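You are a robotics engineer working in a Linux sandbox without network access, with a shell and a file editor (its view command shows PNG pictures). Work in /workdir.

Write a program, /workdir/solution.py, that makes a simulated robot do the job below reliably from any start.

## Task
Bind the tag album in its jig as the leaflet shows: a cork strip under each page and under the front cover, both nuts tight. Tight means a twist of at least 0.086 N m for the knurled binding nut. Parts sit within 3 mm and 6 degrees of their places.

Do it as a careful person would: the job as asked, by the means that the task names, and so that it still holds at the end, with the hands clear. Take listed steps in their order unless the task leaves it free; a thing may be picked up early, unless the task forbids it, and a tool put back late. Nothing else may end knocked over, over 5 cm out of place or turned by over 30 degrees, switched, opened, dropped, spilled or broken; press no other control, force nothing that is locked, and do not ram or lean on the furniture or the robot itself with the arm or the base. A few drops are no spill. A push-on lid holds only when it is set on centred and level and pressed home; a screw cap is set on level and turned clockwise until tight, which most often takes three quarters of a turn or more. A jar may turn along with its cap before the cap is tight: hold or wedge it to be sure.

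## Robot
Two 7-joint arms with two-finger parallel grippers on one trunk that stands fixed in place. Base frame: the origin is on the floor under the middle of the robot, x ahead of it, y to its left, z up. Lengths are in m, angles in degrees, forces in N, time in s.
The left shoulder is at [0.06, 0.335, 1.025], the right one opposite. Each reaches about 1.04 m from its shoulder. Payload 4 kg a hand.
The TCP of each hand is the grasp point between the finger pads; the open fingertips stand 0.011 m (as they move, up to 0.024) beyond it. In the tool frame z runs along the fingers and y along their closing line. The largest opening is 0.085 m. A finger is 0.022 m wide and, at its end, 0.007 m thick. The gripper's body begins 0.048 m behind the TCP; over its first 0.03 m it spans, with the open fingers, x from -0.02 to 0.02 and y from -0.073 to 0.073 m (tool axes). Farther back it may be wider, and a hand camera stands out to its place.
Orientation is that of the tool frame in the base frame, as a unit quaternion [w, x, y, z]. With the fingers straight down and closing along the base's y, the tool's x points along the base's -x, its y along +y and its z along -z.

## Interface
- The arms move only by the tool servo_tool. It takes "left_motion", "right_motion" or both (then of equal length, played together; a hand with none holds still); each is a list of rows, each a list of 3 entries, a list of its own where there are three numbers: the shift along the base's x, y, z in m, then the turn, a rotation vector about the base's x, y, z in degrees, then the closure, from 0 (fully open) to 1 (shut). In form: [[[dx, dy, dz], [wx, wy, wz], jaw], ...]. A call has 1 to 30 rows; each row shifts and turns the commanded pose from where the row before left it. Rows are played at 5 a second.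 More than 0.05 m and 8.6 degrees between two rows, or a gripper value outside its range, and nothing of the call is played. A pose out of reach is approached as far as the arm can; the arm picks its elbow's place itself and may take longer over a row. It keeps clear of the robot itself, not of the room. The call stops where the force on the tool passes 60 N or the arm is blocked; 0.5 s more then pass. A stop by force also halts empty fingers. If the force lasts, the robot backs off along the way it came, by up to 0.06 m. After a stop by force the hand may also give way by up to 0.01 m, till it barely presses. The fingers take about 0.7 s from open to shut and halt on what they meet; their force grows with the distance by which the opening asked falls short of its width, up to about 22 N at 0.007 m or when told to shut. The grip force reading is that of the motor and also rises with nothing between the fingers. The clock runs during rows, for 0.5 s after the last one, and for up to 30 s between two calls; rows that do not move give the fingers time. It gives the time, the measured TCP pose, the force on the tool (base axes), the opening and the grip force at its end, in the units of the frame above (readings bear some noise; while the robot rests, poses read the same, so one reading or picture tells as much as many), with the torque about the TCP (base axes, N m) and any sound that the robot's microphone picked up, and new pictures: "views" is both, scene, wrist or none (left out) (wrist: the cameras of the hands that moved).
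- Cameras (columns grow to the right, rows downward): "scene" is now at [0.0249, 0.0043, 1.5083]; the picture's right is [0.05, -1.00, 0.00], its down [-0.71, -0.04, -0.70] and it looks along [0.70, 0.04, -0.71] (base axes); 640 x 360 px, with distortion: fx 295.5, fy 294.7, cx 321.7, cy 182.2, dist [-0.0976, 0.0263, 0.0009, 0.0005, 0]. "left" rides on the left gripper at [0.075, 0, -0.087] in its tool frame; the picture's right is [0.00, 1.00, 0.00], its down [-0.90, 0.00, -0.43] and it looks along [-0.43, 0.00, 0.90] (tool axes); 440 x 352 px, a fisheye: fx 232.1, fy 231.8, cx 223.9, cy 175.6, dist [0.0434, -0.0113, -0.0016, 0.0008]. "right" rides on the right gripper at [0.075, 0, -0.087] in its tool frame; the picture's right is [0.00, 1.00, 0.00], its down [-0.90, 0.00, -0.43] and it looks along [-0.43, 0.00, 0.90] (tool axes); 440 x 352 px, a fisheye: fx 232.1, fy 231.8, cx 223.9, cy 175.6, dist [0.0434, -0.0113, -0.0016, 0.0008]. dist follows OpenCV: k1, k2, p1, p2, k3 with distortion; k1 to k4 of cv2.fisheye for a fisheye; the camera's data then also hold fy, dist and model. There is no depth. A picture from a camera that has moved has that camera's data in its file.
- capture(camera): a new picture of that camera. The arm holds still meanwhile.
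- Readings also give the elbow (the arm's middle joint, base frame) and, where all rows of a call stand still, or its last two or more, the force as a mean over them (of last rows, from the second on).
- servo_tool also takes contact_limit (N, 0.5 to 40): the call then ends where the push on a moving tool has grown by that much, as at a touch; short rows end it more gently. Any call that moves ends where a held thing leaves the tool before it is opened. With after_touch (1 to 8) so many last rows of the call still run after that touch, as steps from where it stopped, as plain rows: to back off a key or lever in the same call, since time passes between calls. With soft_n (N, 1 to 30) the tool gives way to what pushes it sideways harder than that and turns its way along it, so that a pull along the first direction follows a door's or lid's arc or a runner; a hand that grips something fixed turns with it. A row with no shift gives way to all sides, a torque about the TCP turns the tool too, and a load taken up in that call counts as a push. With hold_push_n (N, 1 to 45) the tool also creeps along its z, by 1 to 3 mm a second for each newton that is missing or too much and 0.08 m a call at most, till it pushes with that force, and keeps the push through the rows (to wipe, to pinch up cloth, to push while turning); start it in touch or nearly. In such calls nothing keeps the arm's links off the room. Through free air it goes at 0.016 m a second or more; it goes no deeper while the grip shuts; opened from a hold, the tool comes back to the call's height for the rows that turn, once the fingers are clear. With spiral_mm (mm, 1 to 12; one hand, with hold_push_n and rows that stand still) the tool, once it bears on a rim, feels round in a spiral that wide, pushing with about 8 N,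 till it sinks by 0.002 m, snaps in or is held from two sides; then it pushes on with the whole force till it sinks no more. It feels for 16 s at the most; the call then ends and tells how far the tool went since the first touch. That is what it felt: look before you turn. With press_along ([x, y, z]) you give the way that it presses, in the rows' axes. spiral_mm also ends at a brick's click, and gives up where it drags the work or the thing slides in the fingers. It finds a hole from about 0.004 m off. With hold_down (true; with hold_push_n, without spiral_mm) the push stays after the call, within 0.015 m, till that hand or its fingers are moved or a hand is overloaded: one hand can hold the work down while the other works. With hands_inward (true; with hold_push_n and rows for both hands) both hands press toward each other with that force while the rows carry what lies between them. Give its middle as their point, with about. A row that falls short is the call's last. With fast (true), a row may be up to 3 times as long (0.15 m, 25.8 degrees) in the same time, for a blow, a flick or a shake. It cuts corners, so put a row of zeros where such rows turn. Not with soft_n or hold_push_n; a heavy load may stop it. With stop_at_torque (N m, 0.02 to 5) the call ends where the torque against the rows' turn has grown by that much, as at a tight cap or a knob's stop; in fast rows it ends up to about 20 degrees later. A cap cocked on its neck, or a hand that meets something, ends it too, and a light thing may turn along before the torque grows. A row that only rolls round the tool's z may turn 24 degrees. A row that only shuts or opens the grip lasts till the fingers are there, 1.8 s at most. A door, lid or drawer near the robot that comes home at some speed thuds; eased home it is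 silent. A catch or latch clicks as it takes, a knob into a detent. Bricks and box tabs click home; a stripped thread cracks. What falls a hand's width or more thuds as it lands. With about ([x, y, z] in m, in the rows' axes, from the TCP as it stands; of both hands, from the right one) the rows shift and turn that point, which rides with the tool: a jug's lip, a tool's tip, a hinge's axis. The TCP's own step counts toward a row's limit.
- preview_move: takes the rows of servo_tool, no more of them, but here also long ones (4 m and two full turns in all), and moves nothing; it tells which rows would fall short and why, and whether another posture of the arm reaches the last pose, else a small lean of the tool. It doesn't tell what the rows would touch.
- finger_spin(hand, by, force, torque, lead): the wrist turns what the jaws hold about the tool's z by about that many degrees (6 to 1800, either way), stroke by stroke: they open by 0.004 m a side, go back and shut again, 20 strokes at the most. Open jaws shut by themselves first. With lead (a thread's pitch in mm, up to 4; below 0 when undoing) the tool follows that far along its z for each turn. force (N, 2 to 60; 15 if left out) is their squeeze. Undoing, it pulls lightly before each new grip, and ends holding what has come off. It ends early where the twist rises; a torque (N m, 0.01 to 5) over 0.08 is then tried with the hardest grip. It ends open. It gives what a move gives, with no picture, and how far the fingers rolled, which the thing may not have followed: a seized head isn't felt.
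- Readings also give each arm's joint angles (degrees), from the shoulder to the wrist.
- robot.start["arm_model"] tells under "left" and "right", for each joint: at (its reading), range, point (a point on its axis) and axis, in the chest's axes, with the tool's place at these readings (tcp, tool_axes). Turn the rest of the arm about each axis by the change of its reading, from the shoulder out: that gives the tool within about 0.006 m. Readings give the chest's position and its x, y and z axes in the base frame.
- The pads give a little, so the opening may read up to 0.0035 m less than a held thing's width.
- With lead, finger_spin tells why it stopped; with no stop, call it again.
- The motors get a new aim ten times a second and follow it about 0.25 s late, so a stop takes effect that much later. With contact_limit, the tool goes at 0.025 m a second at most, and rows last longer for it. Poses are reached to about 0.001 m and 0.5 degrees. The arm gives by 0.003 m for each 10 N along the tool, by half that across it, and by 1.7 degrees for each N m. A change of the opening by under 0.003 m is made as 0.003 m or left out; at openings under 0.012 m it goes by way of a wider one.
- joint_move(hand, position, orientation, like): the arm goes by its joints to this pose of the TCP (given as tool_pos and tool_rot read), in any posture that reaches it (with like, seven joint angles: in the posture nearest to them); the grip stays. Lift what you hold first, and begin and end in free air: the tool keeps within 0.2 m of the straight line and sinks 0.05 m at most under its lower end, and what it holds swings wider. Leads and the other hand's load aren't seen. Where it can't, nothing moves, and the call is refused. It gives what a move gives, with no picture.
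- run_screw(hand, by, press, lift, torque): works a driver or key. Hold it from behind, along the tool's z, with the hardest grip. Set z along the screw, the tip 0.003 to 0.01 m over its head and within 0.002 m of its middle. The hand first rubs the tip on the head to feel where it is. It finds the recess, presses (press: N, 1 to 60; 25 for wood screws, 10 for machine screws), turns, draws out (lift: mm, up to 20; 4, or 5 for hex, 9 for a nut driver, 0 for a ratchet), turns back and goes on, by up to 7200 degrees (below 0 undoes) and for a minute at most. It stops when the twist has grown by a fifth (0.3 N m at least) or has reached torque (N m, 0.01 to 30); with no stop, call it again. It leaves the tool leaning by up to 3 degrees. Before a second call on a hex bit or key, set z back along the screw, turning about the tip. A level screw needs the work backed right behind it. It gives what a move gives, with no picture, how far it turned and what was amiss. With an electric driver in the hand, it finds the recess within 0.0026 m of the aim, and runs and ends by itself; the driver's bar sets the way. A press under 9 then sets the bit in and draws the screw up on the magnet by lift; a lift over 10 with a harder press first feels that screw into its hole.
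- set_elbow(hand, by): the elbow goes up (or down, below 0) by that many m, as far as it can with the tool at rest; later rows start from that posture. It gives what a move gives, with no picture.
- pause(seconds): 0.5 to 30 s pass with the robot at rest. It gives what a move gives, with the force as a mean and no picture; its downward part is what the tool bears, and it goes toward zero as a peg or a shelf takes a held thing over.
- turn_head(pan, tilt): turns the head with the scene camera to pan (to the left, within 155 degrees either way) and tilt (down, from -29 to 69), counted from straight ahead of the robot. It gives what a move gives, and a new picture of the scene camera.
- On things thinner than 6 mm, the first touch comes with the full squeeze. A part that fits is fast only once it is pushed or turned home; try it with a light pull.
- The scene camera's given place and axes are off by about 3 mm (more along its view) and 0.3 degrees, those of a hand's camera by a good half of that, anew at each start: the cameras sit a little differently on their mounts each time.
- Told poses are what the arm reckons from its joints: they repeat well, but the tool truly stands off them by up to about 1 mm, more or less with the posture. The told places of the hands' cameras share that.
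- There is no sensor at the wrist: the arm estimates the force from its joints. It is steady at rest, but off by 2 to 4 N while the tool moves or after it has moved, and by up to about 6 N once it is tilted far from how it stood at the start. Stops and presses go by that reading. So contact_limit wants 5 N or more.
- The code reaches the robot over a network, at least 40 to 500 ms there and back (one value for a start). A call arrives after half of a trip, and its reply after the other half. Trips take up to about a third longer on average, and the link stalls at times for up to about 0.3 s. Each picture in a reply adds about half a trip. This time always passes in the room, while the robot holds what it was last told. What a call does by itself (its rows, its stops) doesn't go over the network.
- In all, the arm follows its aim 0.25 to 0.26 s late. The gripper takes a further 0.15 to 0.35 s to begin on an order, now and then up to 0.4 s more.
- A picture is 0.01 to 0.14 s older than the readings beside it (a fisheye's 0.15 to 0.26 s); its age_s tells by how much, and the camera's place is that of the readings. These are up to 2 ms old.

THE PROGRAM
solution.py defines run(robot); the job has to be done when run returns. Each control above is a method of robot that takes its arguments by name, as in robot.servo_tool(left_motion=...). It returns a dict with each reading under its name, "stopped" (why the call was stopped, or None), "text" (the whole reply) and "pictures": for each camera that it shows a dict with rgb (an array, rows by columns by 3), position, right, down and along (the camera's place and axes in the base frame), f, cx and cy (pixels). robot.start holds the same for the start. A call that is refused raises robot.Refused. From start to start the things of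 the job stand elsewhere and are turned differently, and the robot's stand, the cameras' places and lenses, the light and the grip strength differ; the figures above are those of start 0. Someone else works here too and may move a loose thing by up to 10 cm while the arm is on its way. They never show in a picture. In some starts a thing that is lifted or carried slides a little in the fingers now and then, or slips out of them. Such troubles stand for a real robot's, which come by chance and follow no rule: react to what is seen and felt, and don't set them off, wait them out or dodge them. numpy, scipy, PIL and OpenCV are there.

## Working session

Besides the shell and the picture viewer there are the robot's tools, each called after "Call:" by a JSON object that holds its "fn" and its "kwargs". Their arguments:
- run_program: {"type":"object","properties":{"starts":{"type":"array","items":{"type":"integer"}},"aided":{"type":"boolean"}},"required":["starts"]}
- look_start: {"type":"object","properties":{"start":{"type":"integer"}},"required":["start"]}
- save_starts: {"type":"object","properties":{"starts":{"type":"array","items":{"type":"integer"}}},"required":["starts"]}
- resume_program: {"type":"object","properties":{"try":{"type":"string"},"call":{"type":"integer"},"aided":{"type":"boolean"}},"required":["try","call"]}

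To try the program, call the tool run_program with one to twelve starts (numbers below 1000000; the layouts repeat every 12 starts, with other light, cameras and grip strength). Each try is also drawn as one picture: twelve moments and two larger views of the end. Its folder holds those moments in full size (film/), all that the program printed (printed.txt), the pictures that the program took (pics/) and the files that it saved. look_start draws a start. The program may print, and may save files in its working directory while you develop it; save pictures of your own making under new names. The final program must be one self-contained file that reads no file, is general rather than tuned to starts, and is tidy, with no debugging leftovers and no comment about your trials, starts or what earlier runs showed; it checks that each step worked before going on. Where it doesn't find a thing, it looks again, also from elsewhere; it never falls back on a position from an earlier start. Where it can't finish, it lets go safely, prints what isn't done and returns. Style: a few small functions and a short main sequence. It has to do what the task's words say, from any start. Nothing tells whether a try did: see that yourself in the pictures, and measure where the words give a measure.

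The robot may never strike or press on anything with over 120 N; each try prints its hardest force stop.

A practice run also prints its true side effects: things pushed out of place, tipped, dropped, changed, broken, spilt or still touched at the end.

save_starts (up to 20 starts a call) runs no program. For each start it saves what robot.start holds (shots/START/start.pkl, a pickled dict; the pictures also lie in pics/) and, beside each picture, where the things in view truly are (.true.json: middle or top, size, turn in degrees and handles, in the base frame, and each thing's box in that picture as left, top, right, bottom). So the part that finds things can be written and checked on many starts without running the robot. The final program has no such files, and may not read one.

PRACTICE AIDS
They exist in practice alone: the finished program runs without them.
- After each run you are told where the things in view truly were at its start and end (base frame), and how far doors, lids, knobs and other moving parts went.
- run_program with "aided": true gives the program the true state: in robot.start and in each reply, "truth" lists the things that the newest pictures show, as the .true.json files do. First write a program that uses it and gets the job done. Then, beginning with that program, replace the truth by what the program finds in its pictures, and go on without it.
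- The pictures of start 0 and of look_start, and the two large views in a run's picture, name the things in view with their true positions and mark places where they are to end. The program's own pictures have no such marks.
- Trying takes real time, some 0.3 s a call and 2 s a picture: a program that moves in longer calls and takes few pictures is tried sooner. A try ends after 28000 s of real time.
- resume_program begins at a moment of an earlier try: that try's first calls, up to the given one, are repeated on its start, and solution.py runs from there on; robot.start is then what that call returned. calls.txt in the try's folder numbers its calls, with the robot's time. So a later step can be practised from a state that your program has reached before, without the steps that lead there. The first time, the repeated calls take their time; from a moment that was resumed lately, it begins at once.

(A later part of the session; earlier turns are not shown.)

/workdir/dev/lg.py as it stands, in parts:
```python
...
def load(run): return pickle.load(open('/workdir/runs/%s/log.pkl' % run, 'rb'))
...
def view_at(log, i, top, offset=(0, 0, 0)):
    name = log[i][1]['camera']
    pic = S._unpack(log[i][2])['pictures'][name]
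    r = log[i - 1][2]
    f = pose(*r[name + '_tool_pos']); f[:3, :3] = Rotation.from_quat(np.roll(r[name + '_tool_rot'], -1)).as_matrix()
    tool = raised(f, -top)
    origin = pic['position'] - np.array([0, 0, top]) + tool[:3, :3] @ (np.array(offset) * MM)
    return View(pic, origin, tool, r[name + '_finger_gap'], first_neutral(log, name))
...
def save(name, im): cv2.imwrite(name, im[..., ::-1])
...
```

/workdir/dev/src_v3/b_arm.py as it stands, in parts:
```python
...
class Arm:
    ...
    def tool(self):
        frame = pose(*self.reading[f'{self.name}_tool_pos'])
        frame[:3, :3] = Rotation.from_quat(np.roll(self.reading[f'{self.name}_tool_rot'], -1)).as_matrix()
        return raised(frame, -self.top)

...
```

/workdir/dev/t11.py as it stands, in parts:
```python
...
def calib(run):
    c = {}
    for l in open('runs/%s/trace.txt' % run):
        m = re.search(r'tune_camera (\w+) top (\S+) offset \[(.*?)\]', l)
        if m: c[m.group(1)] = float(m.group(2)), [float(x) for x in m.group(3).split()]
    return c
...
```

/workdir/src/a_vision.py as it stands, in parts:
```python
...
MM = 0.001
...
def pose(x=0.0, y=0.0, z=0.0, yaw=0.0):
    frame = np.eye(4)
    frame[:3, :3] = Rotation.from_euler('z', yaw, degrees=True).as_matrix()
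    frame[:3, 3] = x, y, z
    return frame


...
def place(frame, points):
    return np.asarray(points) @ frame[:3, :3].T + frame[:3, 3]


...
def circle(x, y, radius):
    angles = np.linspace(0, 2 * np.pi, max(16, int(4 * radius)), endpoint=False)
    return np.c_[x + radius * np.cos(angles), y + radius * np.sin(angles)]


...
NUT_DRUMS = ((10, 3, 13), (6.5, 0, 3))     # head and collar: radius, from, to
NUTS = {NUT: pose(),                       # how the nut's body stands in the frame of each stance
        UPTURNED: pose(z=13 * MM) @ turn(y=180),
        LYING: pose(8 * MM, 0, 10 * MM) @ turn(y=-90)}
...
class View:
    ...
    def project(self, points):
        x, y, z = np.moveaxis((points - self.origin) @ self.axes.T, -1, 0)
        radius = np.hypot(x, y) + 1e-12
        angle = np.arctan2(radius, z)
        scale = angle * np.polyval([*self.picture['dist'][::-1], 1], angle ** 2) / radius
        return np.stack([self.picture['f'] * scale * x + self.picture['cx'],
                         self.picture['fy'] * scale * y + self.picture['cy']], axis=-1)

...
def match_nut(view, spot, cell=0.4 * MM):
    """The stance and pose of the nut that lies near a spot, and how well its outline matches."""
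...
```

```bash
cd /workdir && cat src/d_job.py
```

```text
# ---------------------------------------------------------------- loose parts

def opening(shape):
    return shape.width + 0.014


def grip_pose(shape, frame, yaw, lean):
    """The tool pose that takes a part across its width, with the fingertips just off the ground."""
    depth = {STRIP: 0.5 * MM, NUT: 3 * MM}.get(shape, -2 * MM)
    depth = max(depth, MM - frame[2, 3]) + 0.011 * abs(np.sin(np.radians(lean)))
    return backed(hand(frame @ pose(z=depth, yaw=yaw), lean), fingertip(shape.width))


def choose_grip(bench, arm, shape, frame):
    """The turn and lean for taking a part: upright if it is in reach, with room for fingers and camera."""
    room = room_in(bench.ground(but=frame))
    fingers = [(x, y * (opening(shape) / 2 + 0.005), 0) for x in (-0.008, 0.008) for y in (-1, 1)]

    def cost(grip):
        tool = grip_pose(shape, frame, *grip)
        if not arm.reaches(raised(tool, 0.012), slack=0.006):
            return np.inf
        crowding = max(0, 0.012 - room_at(room, place(tool, fingers)).min()) if shape is NUT else 0
        at_leaflet = max(0, place(tool, [0.075, 0, -0.087])[0] - bench.home[0, 3] - 0.07)
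        return abs(grip[1]) + 500 * crowding + 30 * at_leaflet + abs(arm.roll(tool) - 180) / 300

    grips = [(yaw, lean) for yaw in range(0, 360, 15 if shape is NUT else 180) for lean in range(-36, 37, 3)]
    best = min(grips, key=cost)
    return best if cost(best) < np.inf else None


def close_in(bench, arm, shape, frame):
    """Bring the open hand over a loose part and follow it by eye; gives its pose and the tool's for the grip."""
    for _ in range(4):
        grip = choose_grip(bench, arm, shape, frame)
        if grip is None:
            break
        tool = grip_pose(shape, frame, *grip)
        arm.move(arm.within_reach(raised(tool, max(0.03, VIEW + 0.006 - tool[2, 3]))), gap=opening(shape))
        view = arm.look()
        found = locate(view, shape, frame[:2, 3], (0.02, 0.02), frame[2, 3])
        if not found:
            break
        seen = min(found, key=lambda other: apart(other, frame))
        seen = seen @ pose(yaw=shape.period * round((heading(frame) - heading(seen)) / shape.period))
        z = min((0, REST_HEIGHT, bench.pile_top), key=lambda height: abs(height - seen[2, 3]))
        if tilt(seen) < 3 and abs(z - seen[2, 3]) < (6 if shape is NUT else 2.5) * MM:
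            seen = view.at_height(seen, z)
        if apart(seen, frame) < 0.008 and abs(wrap(heading(seen) - heading(frame))) < 8:
            return seen, grip_pose(shape, seen, *grip)
        frame = seen
    raise Trouble(f'the {shape.name} is not where it was')


def clasp(arm, shape, frame, tool):
    """Lower the open hand onto a part and shut it."""
    met = arm.feel(raised(tool, 0.018), step=0.005, force=8) or arm.feel(tool, step=0.004, force=8)
    if met and arm.tool[2, 3] > tool[2, 3] + 2 * MM:
        raise Trouble(f'the fingers met something beside the {shape.name}')
    arm.grip(shape.width - 0.008)
    if abs(arm.gap - shape.width) > 3.5 * MM:
        raise Trouble(f'the fingers missed the {shape.name}')
    arm.load = shape, np.linalg.inv(tool) @ raised(frame, tool[2, 3] - arm.tool[2, 3]), frame


def pick(bench, arm, shape, frame):
    """Take a loose part and lift it clear of the posts."""
    origin, tool = close_in(bench, bench.use(arm), shape, frame)
    clasp(arm, shape, origin, tool)
    bench.forget(frame)
    arm.move(raised(tool, 0.012), step=0.01)
    arm.lift(CARRY - origin[2, 3] - 0.012, step=0.02)


def release(arm):
    """Open the fingers a little and draw them straight up."""
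    arm.load = None
    arm.grip(arm.gap + 0.012)
    arm.lift(0.02)


def set_down(arm, spot):
    tool = spot @ np.linalg.inv(arm.load[1])
    arm.move(arm.within_reach(raised(tool, CARRY - spot[2, 3])))
    arm.move(raised(tool, 0.012), step=0.02)
    arm.feel(raised(tool, 0.3 * MM))
    release(arm)


def shift_part(bench, shape, frame, user):
    """Move a loose part off the jig's track, to where the arm that needs it can take it upright."""
    grips = {arm: choose_grip(bench, arm, shape, frame) for arm in (user, *bench.arms)}
    able = [arm for arm, grip in grips.items() if grip is not None]
    if not able:
        raise Trouble(f'the {shape.name} is out of reach')
    arm = min(able, key=lambda arm: abs(grips[arm][1]))
    spot = bench.free_spot([arm, user], level(frame, 0), shape.length / 2 + 0.02, bench.track())
    pick(bench, arm, shape, frame)
    set_down(arm, pose(*spot[:3, 3], heading(arm.load[2])))
    bench.loose.append((shape, spot))
    return spot


def fetch(bench, arm, shape):
    """Take a loose part of this shape: one that has strayed onto the jig, else the nearest."""
    frames = [frame for other, frame in bench.loose if other is shape]
    if not frames:
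        raise Trouble(f'no loose {shape.name} was found')
    frame = min(frames, key=lambda frame: np.linalg.norm(frame[:3, 3] - arm.shoulder) - bench.on_jig(frame))
    grip = choose_grip(bench, arm, shape, frame)
    if grip is None or abs(grip[1]) > (0 if shape is NUT else 6):
        frame = shift_part(bench, shape, frame, arm)
    pick(bench, arm, shape, frame)


# ---------------------------------------------------------------- the jig

SEATED = (3, 3, 3, 0.2, 0.2, 3)


def inward(arm, frame, lean=0.0):
    """The tool pose over a place on the jig with the camera turned toward the jig's other end."""
    return hand(frame @ pose(yaw=90 + 90 * arm.side), lean)


def see_pile(arm, tool):
    """Look down from a tool pose, at the height for a close look."""
    arm.move(arm.leaned(raised(tool, VIEW - tool[2, 3])), gap=0.085)
    return arm.look()


def on_posts(bench, view, shape, z):
    """The pose of a page or strip if it lies on the posts at about this height, else None."""
    seat = bench.seat(shape, z)
    guesses = [seat, *sightings(view, shape, seat[:2, 3], (0.015, 0.015), z)]
    frame = best_fit(view, shape, [guess for near in guesses for guess in around(near)], SEATED)
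    if frame is None or tilt(frame) > 2:
        return None
    return frame @ pose(yaw=180 * round((heading(seat) - heading(frame)) / 180) if shape is STRIP else 0)


def follow_jig(bench, view):
    """Take the place of the posts from the parts that lie uppermost on them."""
    page = on_posts(bench, view, *bench.top_page)
    if page is None:
        raise Trouble('the jig is not where it was')
    bench.jig = level(page, 0)
    strip = on_posts(bench, view, *bench.pile[-1]) if bench.pile[-1][0] is STRIP else None
    if strip is not None:
        bench.jig = mix(bench.jig, level(strip @ np.linalg.inv(bench.seat(STRIP, 0, np.eye(4))), 0), 0.5)


def jig_grip(arm, jig):
    """The tool pose that takes the jig by the sides of its end, slanting in from the arm's side."""
    return backed(inward(arm, jig @ pose(x=-0.06 * arm.side, z=0.011), lean=37), fingertip(JIG_WIDTH))


def slide_jig(bench, goal):
    """Slide the jig over the top to a pose."""
    for _ in range(4):
        arm = min(bench.arms, key=lambda arm: max(arm.stretch(jig_grip(arm, end)) for end in (bench.jig, goal))
                  + 0.02 * (arm is bench.right))
        follow_jig(bench, see_pile(bench.use(arm), inward(arm, bench.jig)))
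        if apart(bench.jig, goal) < 5 * MM and abs(wrap(heading(bench.jig) - heading(goal))) < 3:
            return
        grip = jig_grip(arm, bench.jig)
        arm.move(arm.within_reach(raised(backed(grip, 0.06), 0.04)), gap=0.085)
        arm.move(backed(grip, 0.035), step=0.02)
        if arm.feel(grip, step=0.005, force=8) and apart(arm.tool, grip) > 3 * MM:
            raise Trouble('the fingers met something beside the jig')
        arm.grip(0)
        if abs(arm.gap - JIG_WIDTH) > 4 * MM:
            raise Trouble('the fingers missed the jig')
        arm.move(jig_grip(arm, goal), step=0.008)
        arm.grip(0.085)
        arm.move(backed(arm.aim, 0.06), step=0.02)
        bench.jig = goal
    raise Trouble('the jig did not come to its place')


def clear_track(bench):
    """Move the loose parts out of the jig's way."""
    room = room_in(~bench.track())
    nuts = sorted((frame for shape, frame in bench.loose if shape is NUT), key=lambda frame: -frame[1, 3])
    for shape, frame in list(bench.loose):
        if room_at(room, place(frame, shape.edges[shape.rim, :3])).min() < 2 * MM:
            on_right = shape is STRIP or (shape is NUT and frame is nuts[-1])
            shift_part(bench, shape, frame, bench.arms[on_right])


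def draw_jig_near(bench):
    """Draw the jig to where both hands can stand upright over its posts."""
    if bench.spot is None:
        bench.choose_spot()
    clear_track(bench)
    slide_jig(bench, bench.spot)


def put_jig_back(bench):
    slide_jig(bench, bench.home)


def feel_top(bench, arm):
    """Feel how high the work top stands for this arm."""
    spot = bench.free_spot([arm], pose(*bench.jig[:2, 3] + [-0.06, 0.11 * arm.side], 0, 180), 0.028)
    bench.use(arm).move(arm.within_reach(hand(raised(spot, 0.09))), gap=0)
    arm.correct_top(arm.touch(spot))


def tune_camera(bench, arm):
    """Find where the camera truly sits on the hand, from the back cover as seen from two sides."""
    covers, tools = [], []
    bench.use(arm)
    for yaw in (0, 180) if arm is bench.left else (180, 0):
        view = see_pile(arm, inward(arm, bench.jig @ pose(yaw=yaw)))
        covers.append(on_posts(bench, view, BACK, JIG_HEIGHT))
        tools.append(view.tool)
        if covers[-1] is None:
            raise Trouble('the back cover is not where it was')
    system = np.vstack([np.c_[tool[:3, :3], -np.eye(3)[:, :2]] for tool in tools])
    misses = np.concatenate([[0, 0, JIG_HEIGHT] - cover[:3, 3] for cover in covers])
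    solution = np.linalg.lstsq(system, misses, rcond=None)[0]
    arm.camera_offset = arm.camera_offset + solution[:3]
    bench.jig = pose(*solution[3:], 0, heading(mix(*covers, 0.5)))


# ---------------------------------------------------------------- pages and strips

HELD = (3, 1, 3, 1, 3, 0.3)
TRIES_AT_GATE = 5


def see_held(arm):
    """Measure anew how the held part sits in the fingers; gives its pose."""
    shape, held, origin = arm.load
    view = arm.look()
    frame = best_fit(view, shape, around(view.tool @ held), HELD)
    if frame is None:
        guesses = [view.tool @ held @ pose(x * MM, 0, z * MM) @ turn(y=pitch)
                   for x in range(-12, 13, 4) for z in (0, -4) for pitch in (0, -6, 6)]
        frame = best_fit(view, shape, guesses, HELD)
    if frame is None:
        raise Trouble(f'the {shape.name} is not seen in the fingers')
    arm.load = shape, np.linalg.inv(view.tool) @ frame, origin
    return frame


def thread_on(bench, arm):
    """Lead the held part down the posts, past their tips and their shoulders, and let go."""
    shape = arm.load[0]
    seat = bench.seat(shape, bench.pile_top)
    holes = place(np.linalg.inv(seat), [bench.post(index, bench.pile_top)[:3, 3] for index in (0, 1)])
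    if shape is STRIP and arm.roll(seat @ np.linalg.inv(arm.load[1])) > 180:
        seat = seat @ pose(yaw=180)

    def tool_at(z):
        return level(seat, z) @ np.linalg.inv(arm.load[1])

    arm.move(arm.within_reach(tool_at(CARRY)))
    see_held(arm)
    bench.threaded = True
    arm.move(tool_at(POST_TIP + 3 * MM), step=0.01)
    for gate in (POST_TIP, POST_SHOULDER):
        for _ in range(TRIES_AT_GATE):
            arm.feel(tool_at(max(gate - 3.5 * MM, bench.pile_top - 0.7 * MM)), step=1.5 * MM, force=5)
            z = place(see_held(arm), holes)[:, 2].max()
            passed = z < max(gate - 2 * MM, bench.pile_top + 0.9 * MM)
            if passed:
                break
            arm.rub(tool_at(z))
        if z > POST_TIP - 2 * MM:
            raise Trouble(f'the {shape.name} does not go onto the posts')
    if passed and z > bench.pile_top + MM:
        arm.feel(tool_at(bench.pile_top))
    release(arm)


def coax_down(bench, arm, shape):
    """Work a part that hangs on the posts down with the shut fingertips."""
    def fingers_at(z):
        return hand(bench.seat(STRIP, z + shape.height + fingertip(0)))

    arm.move(fingers_at(POST_TIP + 8 * MM), gap=0)
    for _ in range(TRIES_AT_GATE):
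        arm.feel(fingers_at(bench.pile_top - 0.5 * MM), step=1.5 * MM, force=5)
        z = arm.tool[2, 3] - fingertip(0) - shape.height
        if z < bench.pile_top + MM:
            break
        arm.rub(fingers_at(z))
    arm.lift(0.02)


def add_layer(bench, shape):
    """Put the next page or strip on the posts, and see that it lies down flat."""
    arm = bench.right if shape is STRIP else bench.left
    for _ in range(4):
        view = see_pile(bench.use(arm), hand(bench.seat(shape, 0)))
        frame = on_posts(bench, view, shape, bench.pile_top)
        if frame is not None and abs(frame[2, 3] - bench.pile_top) < 2.2 * MM and not bench.astray(shape, frame):
            bench.pile.append((shape, bench.pile_top))
            bench.threaded = False
            bench.loose = [(other, known) for other, known in bench.loose
                           if other is not shape or not bench.on_jig(known)]
            return
        if bench.threaded:
            bench.threaded = False
            coax_down(bench, arm, shape)
            continue
        if not any(other is shape and bench.on_jig(known) for other, known in bench.loose):
            follow_jig(bench, view)
        if apart(bench.jig, bench.spot) > 0.01 or abs(wrap(heading(bench.jig) - JIG_YAW)) > 8:
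            draw_jig_near(bench)
            continue
        fetch(bench, arm, shape)
        thread_on(bench, arm)
    raise Trouble(f'the {shape.name} does not lie on the pile')


# ---------------------------------------------------------------- nuts

TORQUE = 0.16            # N m, well over the 0.086 that count as tight
PITCH = 0.8              # mm


def nut_offset(view, nut):
    """How much farther from the camera the held nut sits than this pose, by the rim that the fingers leave clear."""
    normals = np.array([pose(yaw=yaw)[:3, 0] for yaw in range(140, 221, 10)]) @ view.tool[:3, :3].T
    top = raised(nut, NUT.height - NUT.bevel)[:3, 3]
    rim = top + normals * NUT.width / 2
    edges, _ = nearest_edges(view, rim, normals, 5 * MM)
    offset = np.median(((edges - rim) * normals).sum(1))
    if abs(offset) > 2.5 * MM or view.tinted(NUT, top + normals * NUT.width / 4) < 0.1:
        raise Trouble('the nut has shifted in the fingers')
    return offset


def start_nut(bench, arm, index):
    """Set a nut level on the tip of a post, and keep hold of it."""
    fetch(bench, arm, NUT)
    held = arm.load[1]
    arm.move(arm.within_reach(inward(arm, bench.post(index, CARRY + held[2, 3]))))
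    view = arm.look()
    follow_jig(bench, view)
    tip = inward(arm, bench.post(index, POST_TIP + held[2, 3])) @ pose(x=nut_offset(view, view.tool @ held))
    arm.move(raised(tip, 4 * MM), step=0.01)
    for _ in range(TRIES_AT_GATE):
        arm.feel(raised(tip, -0.007), step=MM, force=5)
        if arm.tool[2, 3] < tip[2, 3] - 1.5 * MM:
            arm.load = None
            return
        arm.rub(raised(tip, arm.tool[2, 3] - tip[2, 3]))
    raise Trouble('the nut does not go onto the post')


def spin(arm, by):
    """Turn the nut between the fingers; tells whether it came tight."""
    stopped = arm.call('finger_spin', hand=arm.name, by=by, force=15, torque=TORQUE, lead=PITCH)
    arm.aim, arm.jaw = arm.tool, jaw_for(arm.gap)
    if stopped and 'torque' not in stopped:
        raise Trouble(f'the nut did not turn: {stopped}')
    return bool(stopped)


def fasten(bench, index):
    """Screw a nut down its post until it is tight, and feel that it sits on the cover."""
    arm = bench.use(bench.arms[index])
    view = see_pile(arm, inward(arm, bench.post(index, 0)))
    follow_jig(bench, view)
    post = bench.post(index, bench.pile_top)
    height = bench.pile_top + 4 * MM + fingertip(NUT.width)
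    if best_fit(view, NUT, [raised(post, z * MM) for z in (0, 3, 6)], (1, 1, 3, 0.1, 0.1, 1)) is None:
        start_nut(bench, arm, index)
        spin(arm, 720)
        arm.move(hand(level(arm.tool, height)))
    else:
        arm.move(inward(arm, level(post, height + 0.02)), gap=opening(NUT))
        arm.move(inward(arm, level(post, height)), step=0.01)
    if not (spin(arm, 1800) or spin(arm, 720)) or not spin(arm, 180):
        raise Trouble('the nut does not come tight')
    release(arm)
    if abs(arm.touch(level(arm.aim, bench.pile_top + NUT.height)) - bench.pile_top - NUT.height) > 2 * MM:
        raise Trouble('the nut does not sit on the cover')


# ---------------------------------------------------------------- the job

def let_go(bench):
    """Set down what a hand still carries, and lift the hands off the work."""
    for arm in bench.arms:
        if arm.load is not None and abs(arm.gap - arm.load[0].width) < 4 * MM:
            shape, held, origin = arm.load
            if (arm.tool @ held)[2, 3] > POST_TIP - 2 * MM:
                with suppress(Trouble):
                    arm.lift(max(0, CARRY - (arm.tool @ held)[2, 3]), step=0.005)
                    set_down(arm, origin)
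        if arm.load is not None or arm.aim[2, 3] < VIEW - 5 * MM:
            with suppress(Trouble):
                release(arm)
                arm.rise()


def attempt(bench, step, *arguments, tries=4):
    """Do a step, and tell whether it worked. After trouble, clear the hands, look afresh and begin it again."""
    for count in range(tries):
        try:
            if count and bench.jig is not None:
                bench.survey(shift=0.04 * ((count - 1) % 2))
            step(bench, *arguments)
            return True
        except Trouble as trouble:
            print(f'Trouble: {trouble}.')
            let_go(bench)
    return False


def look_around(bench):
    for arm in bench.arms[::-1]:
        arm.unfold()
    bench.find_jig()
    bench.survey()


def run(robot):
    bench = Bench(robot)
    steps = [('finding the parts', look_around)]
    for arm in bench.arms[::-1]:
        steps += [(f'feeling the top with the {arm.name} hand', feel_top, arm),
                  (f'tuning the {arm.name} camera', tune_camera, arm)]
    steps += [('drawing the jig near', draw_jig_near)]
    steps += [(f'tuning the {arm.name} camera', tune_camera, arm) for arm in bench.arms]
    steps += [(f'adding a {shape.name}', add_layer, shape) for shape in LAYERS[1:]]
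    steps += [(f'tightening the {bench.arms[index].name} nut', fasten, index) for index in (0, 1, 0)]
    while steps and attempt(bench, *steps[0][1:]):
        steps.pop(0)
    undone = [step[0] for step in steps]
    if bench.spot is not None and not attempt(bench, put_jig_back):
        undone.append('putting the jig back')
    for arm in bench.arms:
        with suppress(Trouble):
            arm.stand_aside()
    print('Not done: ' + '; '.join(undone) + '.' if undone else 'The album is bound and both nuts are tight.')
```

```bash
cd /workdir && cat dev/build.sh dev/ed.py dev/hooks.py dev/wrap.py dev/lg.py dev/t11.py
```

```text
#!/bin/bash
# build.sh [STOP_AT] [RESUME_RUN CALL]
cd /workdir
if [ "$1" = final ]; then cat src/[a-z]_*.py > solution.py; exit; fi
cat src/[a-z]_*.py > solution.py
echo "STOP_AT='$1'" >> solution.py
if [ -n "$2" ]; then echo "RESUME=('$2',$3)" >> solution.py; else echo "RESUME=None" >> solution.py; fi
cat dev/wrap.py >> solution.py
python3 -c "import solution"
def edit(path, *pairs):
    s = open(path).read()
    for old, new in pairs:
        if isinstance(old, tuple):
            i = s.index(old[0]); j = s.index(old[1], i) if old[1] else len(s)
            s = s[:i] + new + s[j:]
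        else:
            assert s.count(old) == 1, (path, old, s.count(old))
            s = s.replace(old, new)
    open(path, 'w').write(s)
_hook(Bench, 'survey', lambda r, b, **k: 'jig ' + F_(b.jig) + ' ' + ' '.join(s.name[:3] + '[%d %d %d y%d]' % (*(f[:3, 3] / MM), heading(f)) for s, f in b.loose))
_hook(Bench, 'choose_spot', lambda r, b: F_(b.spot))
_hook(Arm, 'touch', lambda r, a, s: '%s %.2f at %s' % (a.name, r / MM, F_(s)))
_hook(Arm, 'feel', lambda r, a, g, **k: '%s %s off %s F %s' % (a.name, r, F_(a.tool, g), a.reading[a.name + '_ft_force']))
_hook(_G, 'tune_camera', lambda r, b, a: '%s top %.4f offset %s jig %s %s' % (a.name, a.top, np.round(a.camera_offset / MM, 2), F_(b.jig), _true(BACK, b.jig)))
_hook(_G, 'close_in', lambda r, b, a, s, f: '%s %s %s tool %s' % (s.name, F_(r[0]), _true(s, r[0]), F_(r[1])))
_hook(_G, 'clasp', lambda r, a, s, f, t: 'gap %.4f' % a.gap)
_hook(_G, 'on_posts', lambda r, b, v, s, z: '%s q%.2f %s %s' % (s.name, _share[0], F_(r), _true(s, r)))
_hook(_G, 'see_held', lambda r, a: 'q%.2f %s hand %s %s' % (_share[0], F_(r), F_(a.load[1] @ np.diag([-1., 1, -1, 1]) @ pose(yaw=180 * (a.load[1][1, 1] < 0)), np.eye(4)), _true(a.load[0], r)))
_hook(Arm, 'rub', lambda r, a, t: 'off %s F %s' % (F_(a.tool, t), a.reading[a.name + '_ft_force']))
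_hook(_G, 'coax_down', lambda r, b, a, s: '')
_hook(_G, 'let_go', lambda r, b: '')
_hook(_G, 'set_down', lambda r, a, s: F_(s))
_hook(_G, 'start_nut', lambda r, b, a, i: 'q%.2f tool %s post %s' % (_share[0], F_(a.tool), F_(b.post(i, 0))))
_hook(_G, 'spin', lambda r, a, by: '%s %s tool %s' % (by, r, F_(a.tool)))
_hook(_G, 'attempt', lambda r, b, s, *a: 'STEP %s %s %s' % (s.__name__, [getattr(x, 'name', x) for x in a], r))
_T0 = Trouble.__init__
def _T1(s, *a): _T0(s, *a); T_('#%d %.0fs TROUBLE' % (len(_rec.log) - 1, _rec.clock), *a)
Trouble.__init__ = _T1
_hook(_G, 'nut_offset', lambda r, v, n: '%.2f' % (r / MM))


# ================= development wrapper (not part of the final program)
import pickle, traceback, sys, os
_out = None
def T_(*a):
    print(*a, file=_out, flush=True)
def F_(f, ref=None):
    if f is None: return 'None'
    if ref is not None:
        d = np.linalg.inv(ref) @ f
        return '[%.2f %.2f %.2f | %.2f %.2f %.2f]' % (*(d[:3, 3] / MM), *rotation_vector(d))
    return '[%.1f %.1f %.1f y%.2f t%.2f]' % (*(f[:3, 3] / MM), heading(f), tilt(f))
def _pack(r):
    r = dict(r)
    if r.get('pictures'):
        r['pictures'] = {c: {**p, 'rgb': cv2.imencode('.png', p['rgb'])[1].tobytes()} for c, p in r['pictures'].items()}
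    return r
def _unpack(r):
    r = dict(r)
    if r.get('pictures'):
        r['pictures'] = {c: {**p, 'rgb': cv2.imdecode(np.frombuffer(p['rgb'], np.uint8), 1)} for c, p in r['pictures'].items()}
    return r
class Rec_:
    def __init__(s, robot, past=None):
        s.robot, s.past = robot, list(past or [])
        s.Refused = robot.Refused if robot else KeyError
        s.log = [s.past.pop(0)] if past else [('start', {}, _pack(robot.start))]
        s.start = _unpack(s.log[0][2]); s.clock = 0; s.truth = None
    def __getattr__(s, name):
        def f(**kw):
            if s.past:
                e = s.past.pop(0); assert e[0] == name, (len(s.log), e[0], name); r = _unpack(e[2])
            elif s.robot is None:
                raise SystemExit('replay ended')
            else:
                r = getattr(s.robot, name)(**kw); e = (name, kw, _pack(r))
            s.log.append(e); s.clock = r.get('clock', s.clock)
            if name == 'capture': s.truth = r.get('truth')
            extra = [l for l in r.get('text', '').split('\n') if any(w in l for w in ('sound', 'heard', 'reach', 'rolled', 'stopped')) and 'changed by as much as was asked' not in l]
            if extra: T_('   #%d %s:' % (len(s.log) - 1, name), ' / '.join(l[:110] for l in extra))
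            return r
        return f
_rec = None
def _hook(owner, name, show):
    old = owner[name] if isinstance(owner, dict) else getattr(owner, name)
    def new(*a, **k):
        r = old(*a, **k)
        T_('#%d %.0fs %s' % (len(_rec.log) - 1, _rec.clock, name), show(r, *a, **k))
        return r
    if isinstance(owner, dict): owner[name] = new
    else: setattr(owner, name, new)
def _true(shape, f):
    key = {'back cover': 'back', 'green page': 'green', 'pink page': 'pink', 'front cover': 'front', 'cork strip': 'cork', 'nut': 'nut'}[shape.name]
    ts = [t for t in (_rec.truth or []) if key in t['name'] and 'yaw' in t]
    if not ts or f is None: return ''
    t = min(ts, key=lambda t: np.linalg.norm(np.array(t['centre']) - f[:3, 3] - [0, 0, .8]))
    return 'true %d %d %d y%d t%d' % (*np.round(np.array([*t['centre'][:2], t['foot_top_z'][0] - .8]) / MM), t['yaw'], t['tilt'])
_G = globals(); _share = [0]; _fit = fit
def fit(*a, **k):
    r = _fit(*a, **k); _share[0] = max(_share[0], r[1]); return r
_bf = best_fit
def best_fit(*a, **k):
    _share[0] = 0; return _bf(*a, **k)
exec(open('/workdir/dev/hooks.py').read())
_run = run
def run(robot, past=None):
    global _rec, _out
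    _out = open('trace.txt', 'w') if robot else sys.stdout
    if robot and RESUME: past = pickle.load(open('/workdir/' + RESUME[0] + '/log.pkl', 'rb'))[:RESUME[1] + 1]
    _rec = Rec_(robot, past)
    try:
        _run(_rec)
    except Stop_:
        print('stopped for development')
    except Exception:
        traceback.print_exc(file=_out); print('EXCEPTION', traceback.format_exc()[-300:])
    finally:
        if robot: pickle.dump(_rec.log, open('log.pkl', 'wb'))
class Stop_(BaseException): pass
if STOP_AT:
    def _stop(*a, **k): raise Stop_()
    _G[STOP_AT] = _stop
import sys, pickle
sys.path.insert(0, '/workdir')
import solution as S
from solution import *
def load(run): return pickle.load(open('/workdir/runs/%s/log.pkl' % run, 'rb'))
def first_neutral(log, name):
    for n, k, r in log:
        if n == 'capture' and k['camera'] == name:
            return commonest_tint(S._unpack(r)['pictures'][name]['rgb'])
def view_at(log, i, top, offset=(0, 0, 0)):
    name = log[i][1]['camera']
    pic = S._unpack(log[i][2])['pictures'][name]
    r = log[i - 1][2]
    f = pose(*r[name + '_tool_pos']); f[:3, :3] = Rotation.from_quat(np.roll(r[name + '_tool_rot'], -1)).as_matrix()
    tool = raised(f, -top)
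    origin = pic['position'] - np.array([0, 0, top]) + tool[:3, :3] @ (np.array(offset) * MM)
    return View(pic, origin, tool, r[name + '_finger_gap'], first_neutral(log, name))
def overlay(view, items, zoom=3, crop=None):
    im = cv2.resize(view.picture['rgb'], None, fx=zoom, fy=zoom, interpolation=cv2.INTER_CUBIC)
    for shape, frame, col in items:
        if frame is None: continue
        p, n = silhouette(view, shape, frame); w = place(frame, p)
        for (u, v), s in zip(view.project(w), view.sees(w)):
            if s: cv2.circle(im, (int(round((u + .5) * zoom - .5)), int(round((v + .5) * zoom - .5))), 1, col, -1)
    if crop: im = im[crop[1] * zoom:crop[3] * zoom, crop[0] * zoom:crop[2] * zoom]
    return im
def save(name, im): cv2.imwrite(name, im[..., ::-1])
F_ = S.F_
import sys, re, glob; sys.path.insert(0, '/workdir/dev')
from lg import *
def calib(run):
    c = {}
    for l in open('runs/%s/trace.txt' % run):
        m = re.search(r'tune_camera (\w+) top (\S+) offset \[(.*?)\]', l)
        if m: c[m.group(1)] = float(m.group(2)), [float(x) for x in m.group(3).split()]
    return c
if __name__ == '__main__':
  for run in sys.argv[1:]:
    log = load(run); c = calib(run)
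    for i, e in enumerate(log):
        if e[0] != 'capture' or e[1]['camera'] not in c: continue
        v = view_at(log, i, *c[e[1]['camera']])
        for t in e[2]['truth']:
            if 'nut' not in t['name'] or t['centre'][2] > .812: continue
            d = np.linalg.norm(np.array(t['centre'][:2]) - v.tool[:2, 3])
            if d > .012 or v.tool[2, 3] > .1: continue
            m = match_nut(v, pose(t['centre'][0] + .003, t['centre'][1] - .002, 0))
            ly = max(m[2:], key=lambda x: x[0]); b = max(m, key=lambda x: x[0])
            opp = [x for x in m[2:] if abs(wrap(heading(x[2]) - heading(ly[2]))) > 120]
            fl = m[1][2]
            hole = v.sample(v.colours[..., 0], place(fl @ NUTS[UPTURNED], np.c_[circle(0, 0, 1), np.zeros(16)] * MM)[None]).mean()
            ring = v.sample(v.colours[..., 0], place(fl @ NUTS[UPTURNED], np.c_[circle(0, 0, 4.5), np.zeros(18)] * MM)[None]).mean()
            print(run, i, 't%d y%d' % (t['tilt'], t['yaw']), 'up %.3f flip %.3f lying %.3f (y%d, opp %.3f)' % (m[0][0], m[1][0], ly[0], heading(ly[2]), max(x[0] for x in opp)), 'err', np.round((b[2][:2, 3] - t['centre'][:2]) / MM, 1), 'hole %.2f' % (hole / ring))
```

```bash
cd /workdir && ls runs/014_start23 runs/014_start23/pics | head -80; cut -c1-200 runs/014_start23/trace.txt | head -80; cat runs/014_start23/printed.txt
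```

```text
runs/014_start23:
calls.txt
film
film.png
log.pkl
pics
printed.txt
solution.py
trace.txt

runs/014_start23/pics:
000_left.json
000_left.png
000_right.json
000_right.png
000_scene.json
000_scene.png
008_left.json
008_left.png
012_left.json
012_left.png
015_left.json
015_left.png
020_right.json
020_right.png
024_right.json
024_right.png
038_right.json
038_right.png
042_right.json
042_right.png
059_left.json
059_left.png
063_left.json
063_left.png
069_right.json
069_right.png
084_left.json
084_left.png
087_left.json
087_left.png
092_right.json
092_right.png
095_right.json
095_right.png
100_left.json
100_left.png
112_left.json
112_left.png
115_left.json
115_left.png
118_right.json
118_right.png
122_right.json
122_right.png
126_right.json
126_right.png
143_left.json
143_left.png
147_left.json
147_left.png
150_left.json
150_left.png
155_right.json
155_right.png
158_right.json
158_right.png
163_left.json
163_left.png
167_left.json
167_left.png
#19 32s survey jig [726.1 -38.4 0.0 y-90.30 t0.00] fro[679 195 9 y-175] gre[671 279 10 y-175] pin[686 110 9 y-175] cor[663 -238 9 y4] cor[659 -193 8 y4] cor[666 -282 9 y4] nut[637 -105 0 y0] nut[636 -
#19 32s attempt STEP look_around [] True
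#23 50s feel right True off [-0.60 0.20 -13.68 | 0.23 -0.11 0.34] F [-0.2, 0.2, 0.3]
#25 54s feel right True off [0.40 0.00 -13.28 | 0.23 -0.11 0.34] F [-1.3, 0.4, 1.0]
#26 54s touch right 1.98 at [654.0 -140.0 0.0 y180.00 t0.00]
#26 54s attempt STEP feel_top ['right'] True
#30 59s on_posts back cover q0.97 [723.7 -41.5 18.8 y-89.94 t0.02] true 725 -40 17 y-90 t0
#33 66s on_posts back cover q0.97 [724.6 -39.1 19.0 y-89.99 t0.02] true 725 -40 17 y-90 t0
#33 66s tune_camera right top 0.8008 offset [-1.2  -0.44  1.89] jig [724.3 -40.2 0.0 y-89.96 t0.00] true 725 -40 17 y-90 t0
#33 66s attempt STEP new ['right'] True
#39 80s feel left True off [-0.20 -0.10 -13.88 | 0.34 -0.23 0.23] F [-1.0, 1.3, 1.8]
#41 82s feel left True off [0.20 -0.80 -13.58 | -0.23 0.11 -0.34] F [-0.9, 0.3, 1.0]
#42 83s touch left 2.28 at [662.0 42.0 0.0 y180.00 t0.00]
#42 83s attempt STEP feel_top ['left'] True
#46 88s on_posts back cover q0.98 [726.6 -40.9 16.1 y-90.17 t0.01] true 725 -40 17 y-90 t0
#49 95s on_posts back cover q0.97 [723.7 -39.9 14.9 y-90.36 t0.02] true 725 -40 17 y-90 t0
#49 95s tune_camera left top 0.8011 offset [-0.53  1.5  -1.56] jig [724.9 -40.2 0.0 y-90.27 t0.00] true 725 -40 17 y-90 t0
#49 95s attempt STEP new ['left'] True
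#49 95s choose_spot [644.1 -18.4 0.0 y-90.00 t0.00]
#54 103s close_in nut [636.1 -108.1 0.0 y0.00 t0.00] true 637 -108 0 y-90 t0 tool [636.1 -108.1 26.4 y-165.00 t0.00]
#55 106s feel right False off [-1.03 -0.56 0.83 | -0.03 0.23 -0.06] F [0.1, 0.1, 0.0]
#56 108s feel right False off [-0.36 -0.38 -0.27 | -0.03 0.23 -0.06] F [1.3, 1.6, 1.2]
#57 110s clasp gap 0.0192
   #60 servo_tool: stopped in row 1 (right hand): the held thing left the tool; the commanded pose is now the measured one
#60 112s TROUBLE the right hand did not arrive: stopped in row 1 (right hand): the held thing left the tool; the commanded pose is now the measured one
#62 114s let_go 
#76 132s survey jig [724.9 -40.2 0.0 y-90.27 t0.00] fro[677 193 8 y-175] gre[670 277 9 y-175] pin[684 108 9 y-175] cor[662 -237 6 y4] cor[658 -191 8 y4] cor[665 -281 7 y4] nut[634 -22 0 y0] nut[628 -7
#80 148s close_in nut [634.4 -22.9 -0.0 y0.00 t0.00] true 635 -23 0 y31 t0 tool [634.4 -22.9 26.4 y150.00 t0.00]
#81 150s feel left False off [0.11 0.44 -0.07 | 0.03 0.11 0.02] F [-0.1, 1.6, 2.4]
#82 152s feel left False off [-0.69 0.44 0.63 | 0.03 0.11 0.02] F [0.5, 1.0, 2.0]
#83 153s clasp gap 0.0199
   #85 servo_tool: stopped in row 3 (left hand): the held thing left the tool; the commanded pose is now the measured one
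#85 155s TROUBLE the left hand did not arrive: stopped in row 3 (left hand): the held thing left the tool; the commanded pose is now the measured one
#87 157s let_go 
#99 171s survey jig [724.9 -40.2 0.0 y-90.27 t0.00] fro[678 193 7 y-175] gre[671 279 7 y-176] pin[684 108 9 y-175] cor[665 -281 6 y4] cor[661 -236 6 y4] cor[658 -192 5 y4] nut[628 -75 0 y0] nut[639 -1
#102 186s close_in nut [628.9 -77.5 0.0 y0.00 t0.00] true 629 -78 0 y123 t180 tool [628.9 -77.5 26.4 y-150.00 t0.00]
#103 189s feel right False off [0.11 -0.72 -0.17 | 0.14 -0.08 -0.02] F [0.1, 1.1, -0.5]
#104 191s feel right False off [-0.26 -0.48 0.73 | 0.06 -0.22 -0.02] F [0.0, 0.8, -0.2]
#105 193s clasp gap 0.0199
#110 199s feel right False off [-0.06 -0.50 0.20 | 0.06 -0.22 -0.02] F [-1.4, 0.0, 0.8]
#112 201s set_down [606.0 -138.0 0.0 y0.00 t0.00]
#117 208s TROUBLE the nut is not where it was
#117 208s let_go 
#131 224s survey jig [724.9 -40.2 0.0 y-90.27 t0.00] fro[677 193 8 y-175] gre[670 277 9 y-175] pin[684 108 9 y-175] cor[661 -238 5 y4] cor[658 -191 7 y4] cor[665 -281 6 y4] nut[606 -134 0 y0] nut[638 
#135 239s TROUBLE the nut is not where it was
#135 239s let_go 
#135 239s attempt STEP draw_jig_near [] False
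#139 244s on_posts back cover q0.99 [724.9 -40.2 17.4 y-90.07 t0.01] true 725 -40 17 y-90 t0
#139 244s attempt STEP put_jig_back [] True
Trouble: the right hand did not arrive: stopped in row 1 (right hand): the held thing left the tool; the commanded pose is now the measured one.
Trouble: the left hand did not arrive: stopped in row 3 (left hand): the held thing left the tool; the commanded pose is now the measured one.
Trouble: the nut is not where it was.
Trouble: the nut is not where it was.
Not done: drawing the jig near; tuning the left camera; tuning the right camera; adding a cork strip; adding a green page; adding a cork strip; adding a pink page; adding a cork strip; adding a front cover; tightening the left nut; tightening the right nut; tightening the left nut.
```

View /workdir/start0/pics/000_scene.png

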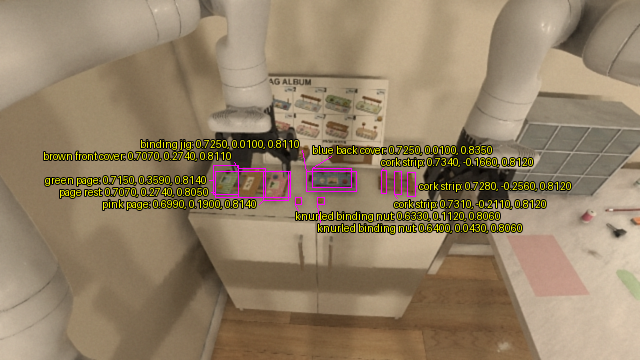

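```bash
cd /workdir && cat > dev/t12.py <<'EOF'
import sys, re, glob; sys.path.insert(0, '/workdir/dev')
from lg import *
from t11 import calib
tiles = []
for run in sys.argv[1:]:
    log = load(run); c = calib(run)
    for i, e in enumerate(log):
        if e[0] != 'capture' or e[1]['camera'] not in c: continue
        v = view_at(log, i, *c[e[1]['camera']])
        for t in e[2]['truth']:
            if 'nut' not in t['name'] or t['centre'][2] > .812: continue
            d = np.linalg.norm(np.array(t['centre'][:2]) - v.tool[:2, 3])
            if d > .012 or v.tool[2, 3] > .1: continue
            m = match_nut(v, pose(t['centre'][0] + .003, t['centre'][1] - .002, 0))
            ly = max(m[2:], key=lambda x: x[0])
            b = m[0] if t['tilt'] < 30 else m[1] if t['tilt'] > 150 else ly
            err = np.round(v.tool[:2, :2].T @ (b[2][:2, 3] - t['centre'][:2]) / MM, 1)
            print(run, i, 't%d' % t['tilt'], '%.3f %.3f %.3f' % (m[0][0], m[1][0], ly[0]), err)
            Z = 5
            im = cv2.resize(v.picture['rgb'], None, fx=Z, fy=Z, interpolation=cv2.INTER_CUBIC)
            for r, *hs in NUT_DRUMS:
                for z in hs:
                    for u, w in v.project(place(b[2] @ NUTS[b[1]], [(x * MM, y * MM, z * MM) for x, y in circle(0, 0, r)])):
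                        cv2.circle(im, (int((u + .5) * Z), int((w + .5) * Z)), 1, (255, 0, 0), -1)
            u, w = (v.project(b[2][:3, 3] + [0, 0, .007]) * Z).astype(int)
            tiles.append(im[w - 140:w + 140, u - 140:u + 140])
while len(tiles) % 5: tiles.append(tiles[0] * 0)
save('pics/nuts.png', np.vstack([np.hstack(tiles[i:i + 5]) for i in range(0, len(tiles), 5)]))
EOF
dev/build.sh "" && python3 dev/t12.py 014_start23 014_start20 014_start19; grep -h "coax_down\|left the tool" runs/01[234]*/trace.txt | cut -c1-120 | grep -v TROUBLE
```

```text
014_start23 54 t0 0.950 0.962 0.970 [-0.6 -0.2]
014_start23 80 t0 0.946 0.959 0.967 [-0.2  0.1]
014_start23 102 t180 0.908 0.925 0.947 [-0.5 -0.3]
014_start23 117 t90 0.818 0.833 0.968 [ 0.3 -1.5]
014_start23 135 t90 0.813 0.830 0.966 [ 0.3 -1.5]
014_start20 54 t0 0.948 0.962 0.969 [-1.3  0.2]
014_start20 80 t0 0.952 0.965 0.971 [ 0.3 -0.6]
014_start20 425 t0 0.952 0.967 0.968 [1. 0.]
014_start20 457 t0 0.947 0.962 0.968 [-0.3  0.3]
014_start20 495 t0 0.948 0.962 0.968 [-0.8  0.6]
014_start19 53 t0 0.950 0.963 0.967 [ 0.3 -0.6]
014_start19 68 t0 0.951 0.939 0.966 [0.5 0.5]
014_start19 313 t0 0.949 0.962 0.967 [-0.2 -0.4]
014_start19 345 t0 0.957 0.969 0.971 [ 0.3 -0.3]
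   #233 servo_tool: stopped in row 6 (left hand): the held thing left the tool; the commanded pose is now the measured o
   #342 servo_tool: stopped in row 4 (left hand): the held thing left the tool; the commanded pose is now the measured o
   #445 servo_tool: stopped in row 3 (right hand): the held thing left the tool; the commanded pose is now the measured 
#296 501s coax_down 
   #60 servo_tool: stopped in row 2 (right hand): the held thing left the tool; the commanded pose is now the measured o
   #169 servo_tool: stopped in row 4 (left hand): the held thing left the tool; the commanded pose is now the measured o
   #198 servo_tool: stopped in row 5 (left hand): the held thing left the tool; the commanded pose is now the measured o
#297 602s coax_down 
#274 417s coax_down 
   #60 servo_tool: stopped in row 1 (right hand): the held thing left the tool; the commanded pose is now the measured o
   #85 servo_tool: stopped in row 3 (left hand): the held thing left the tool; the commanded pose is now the measured on
```

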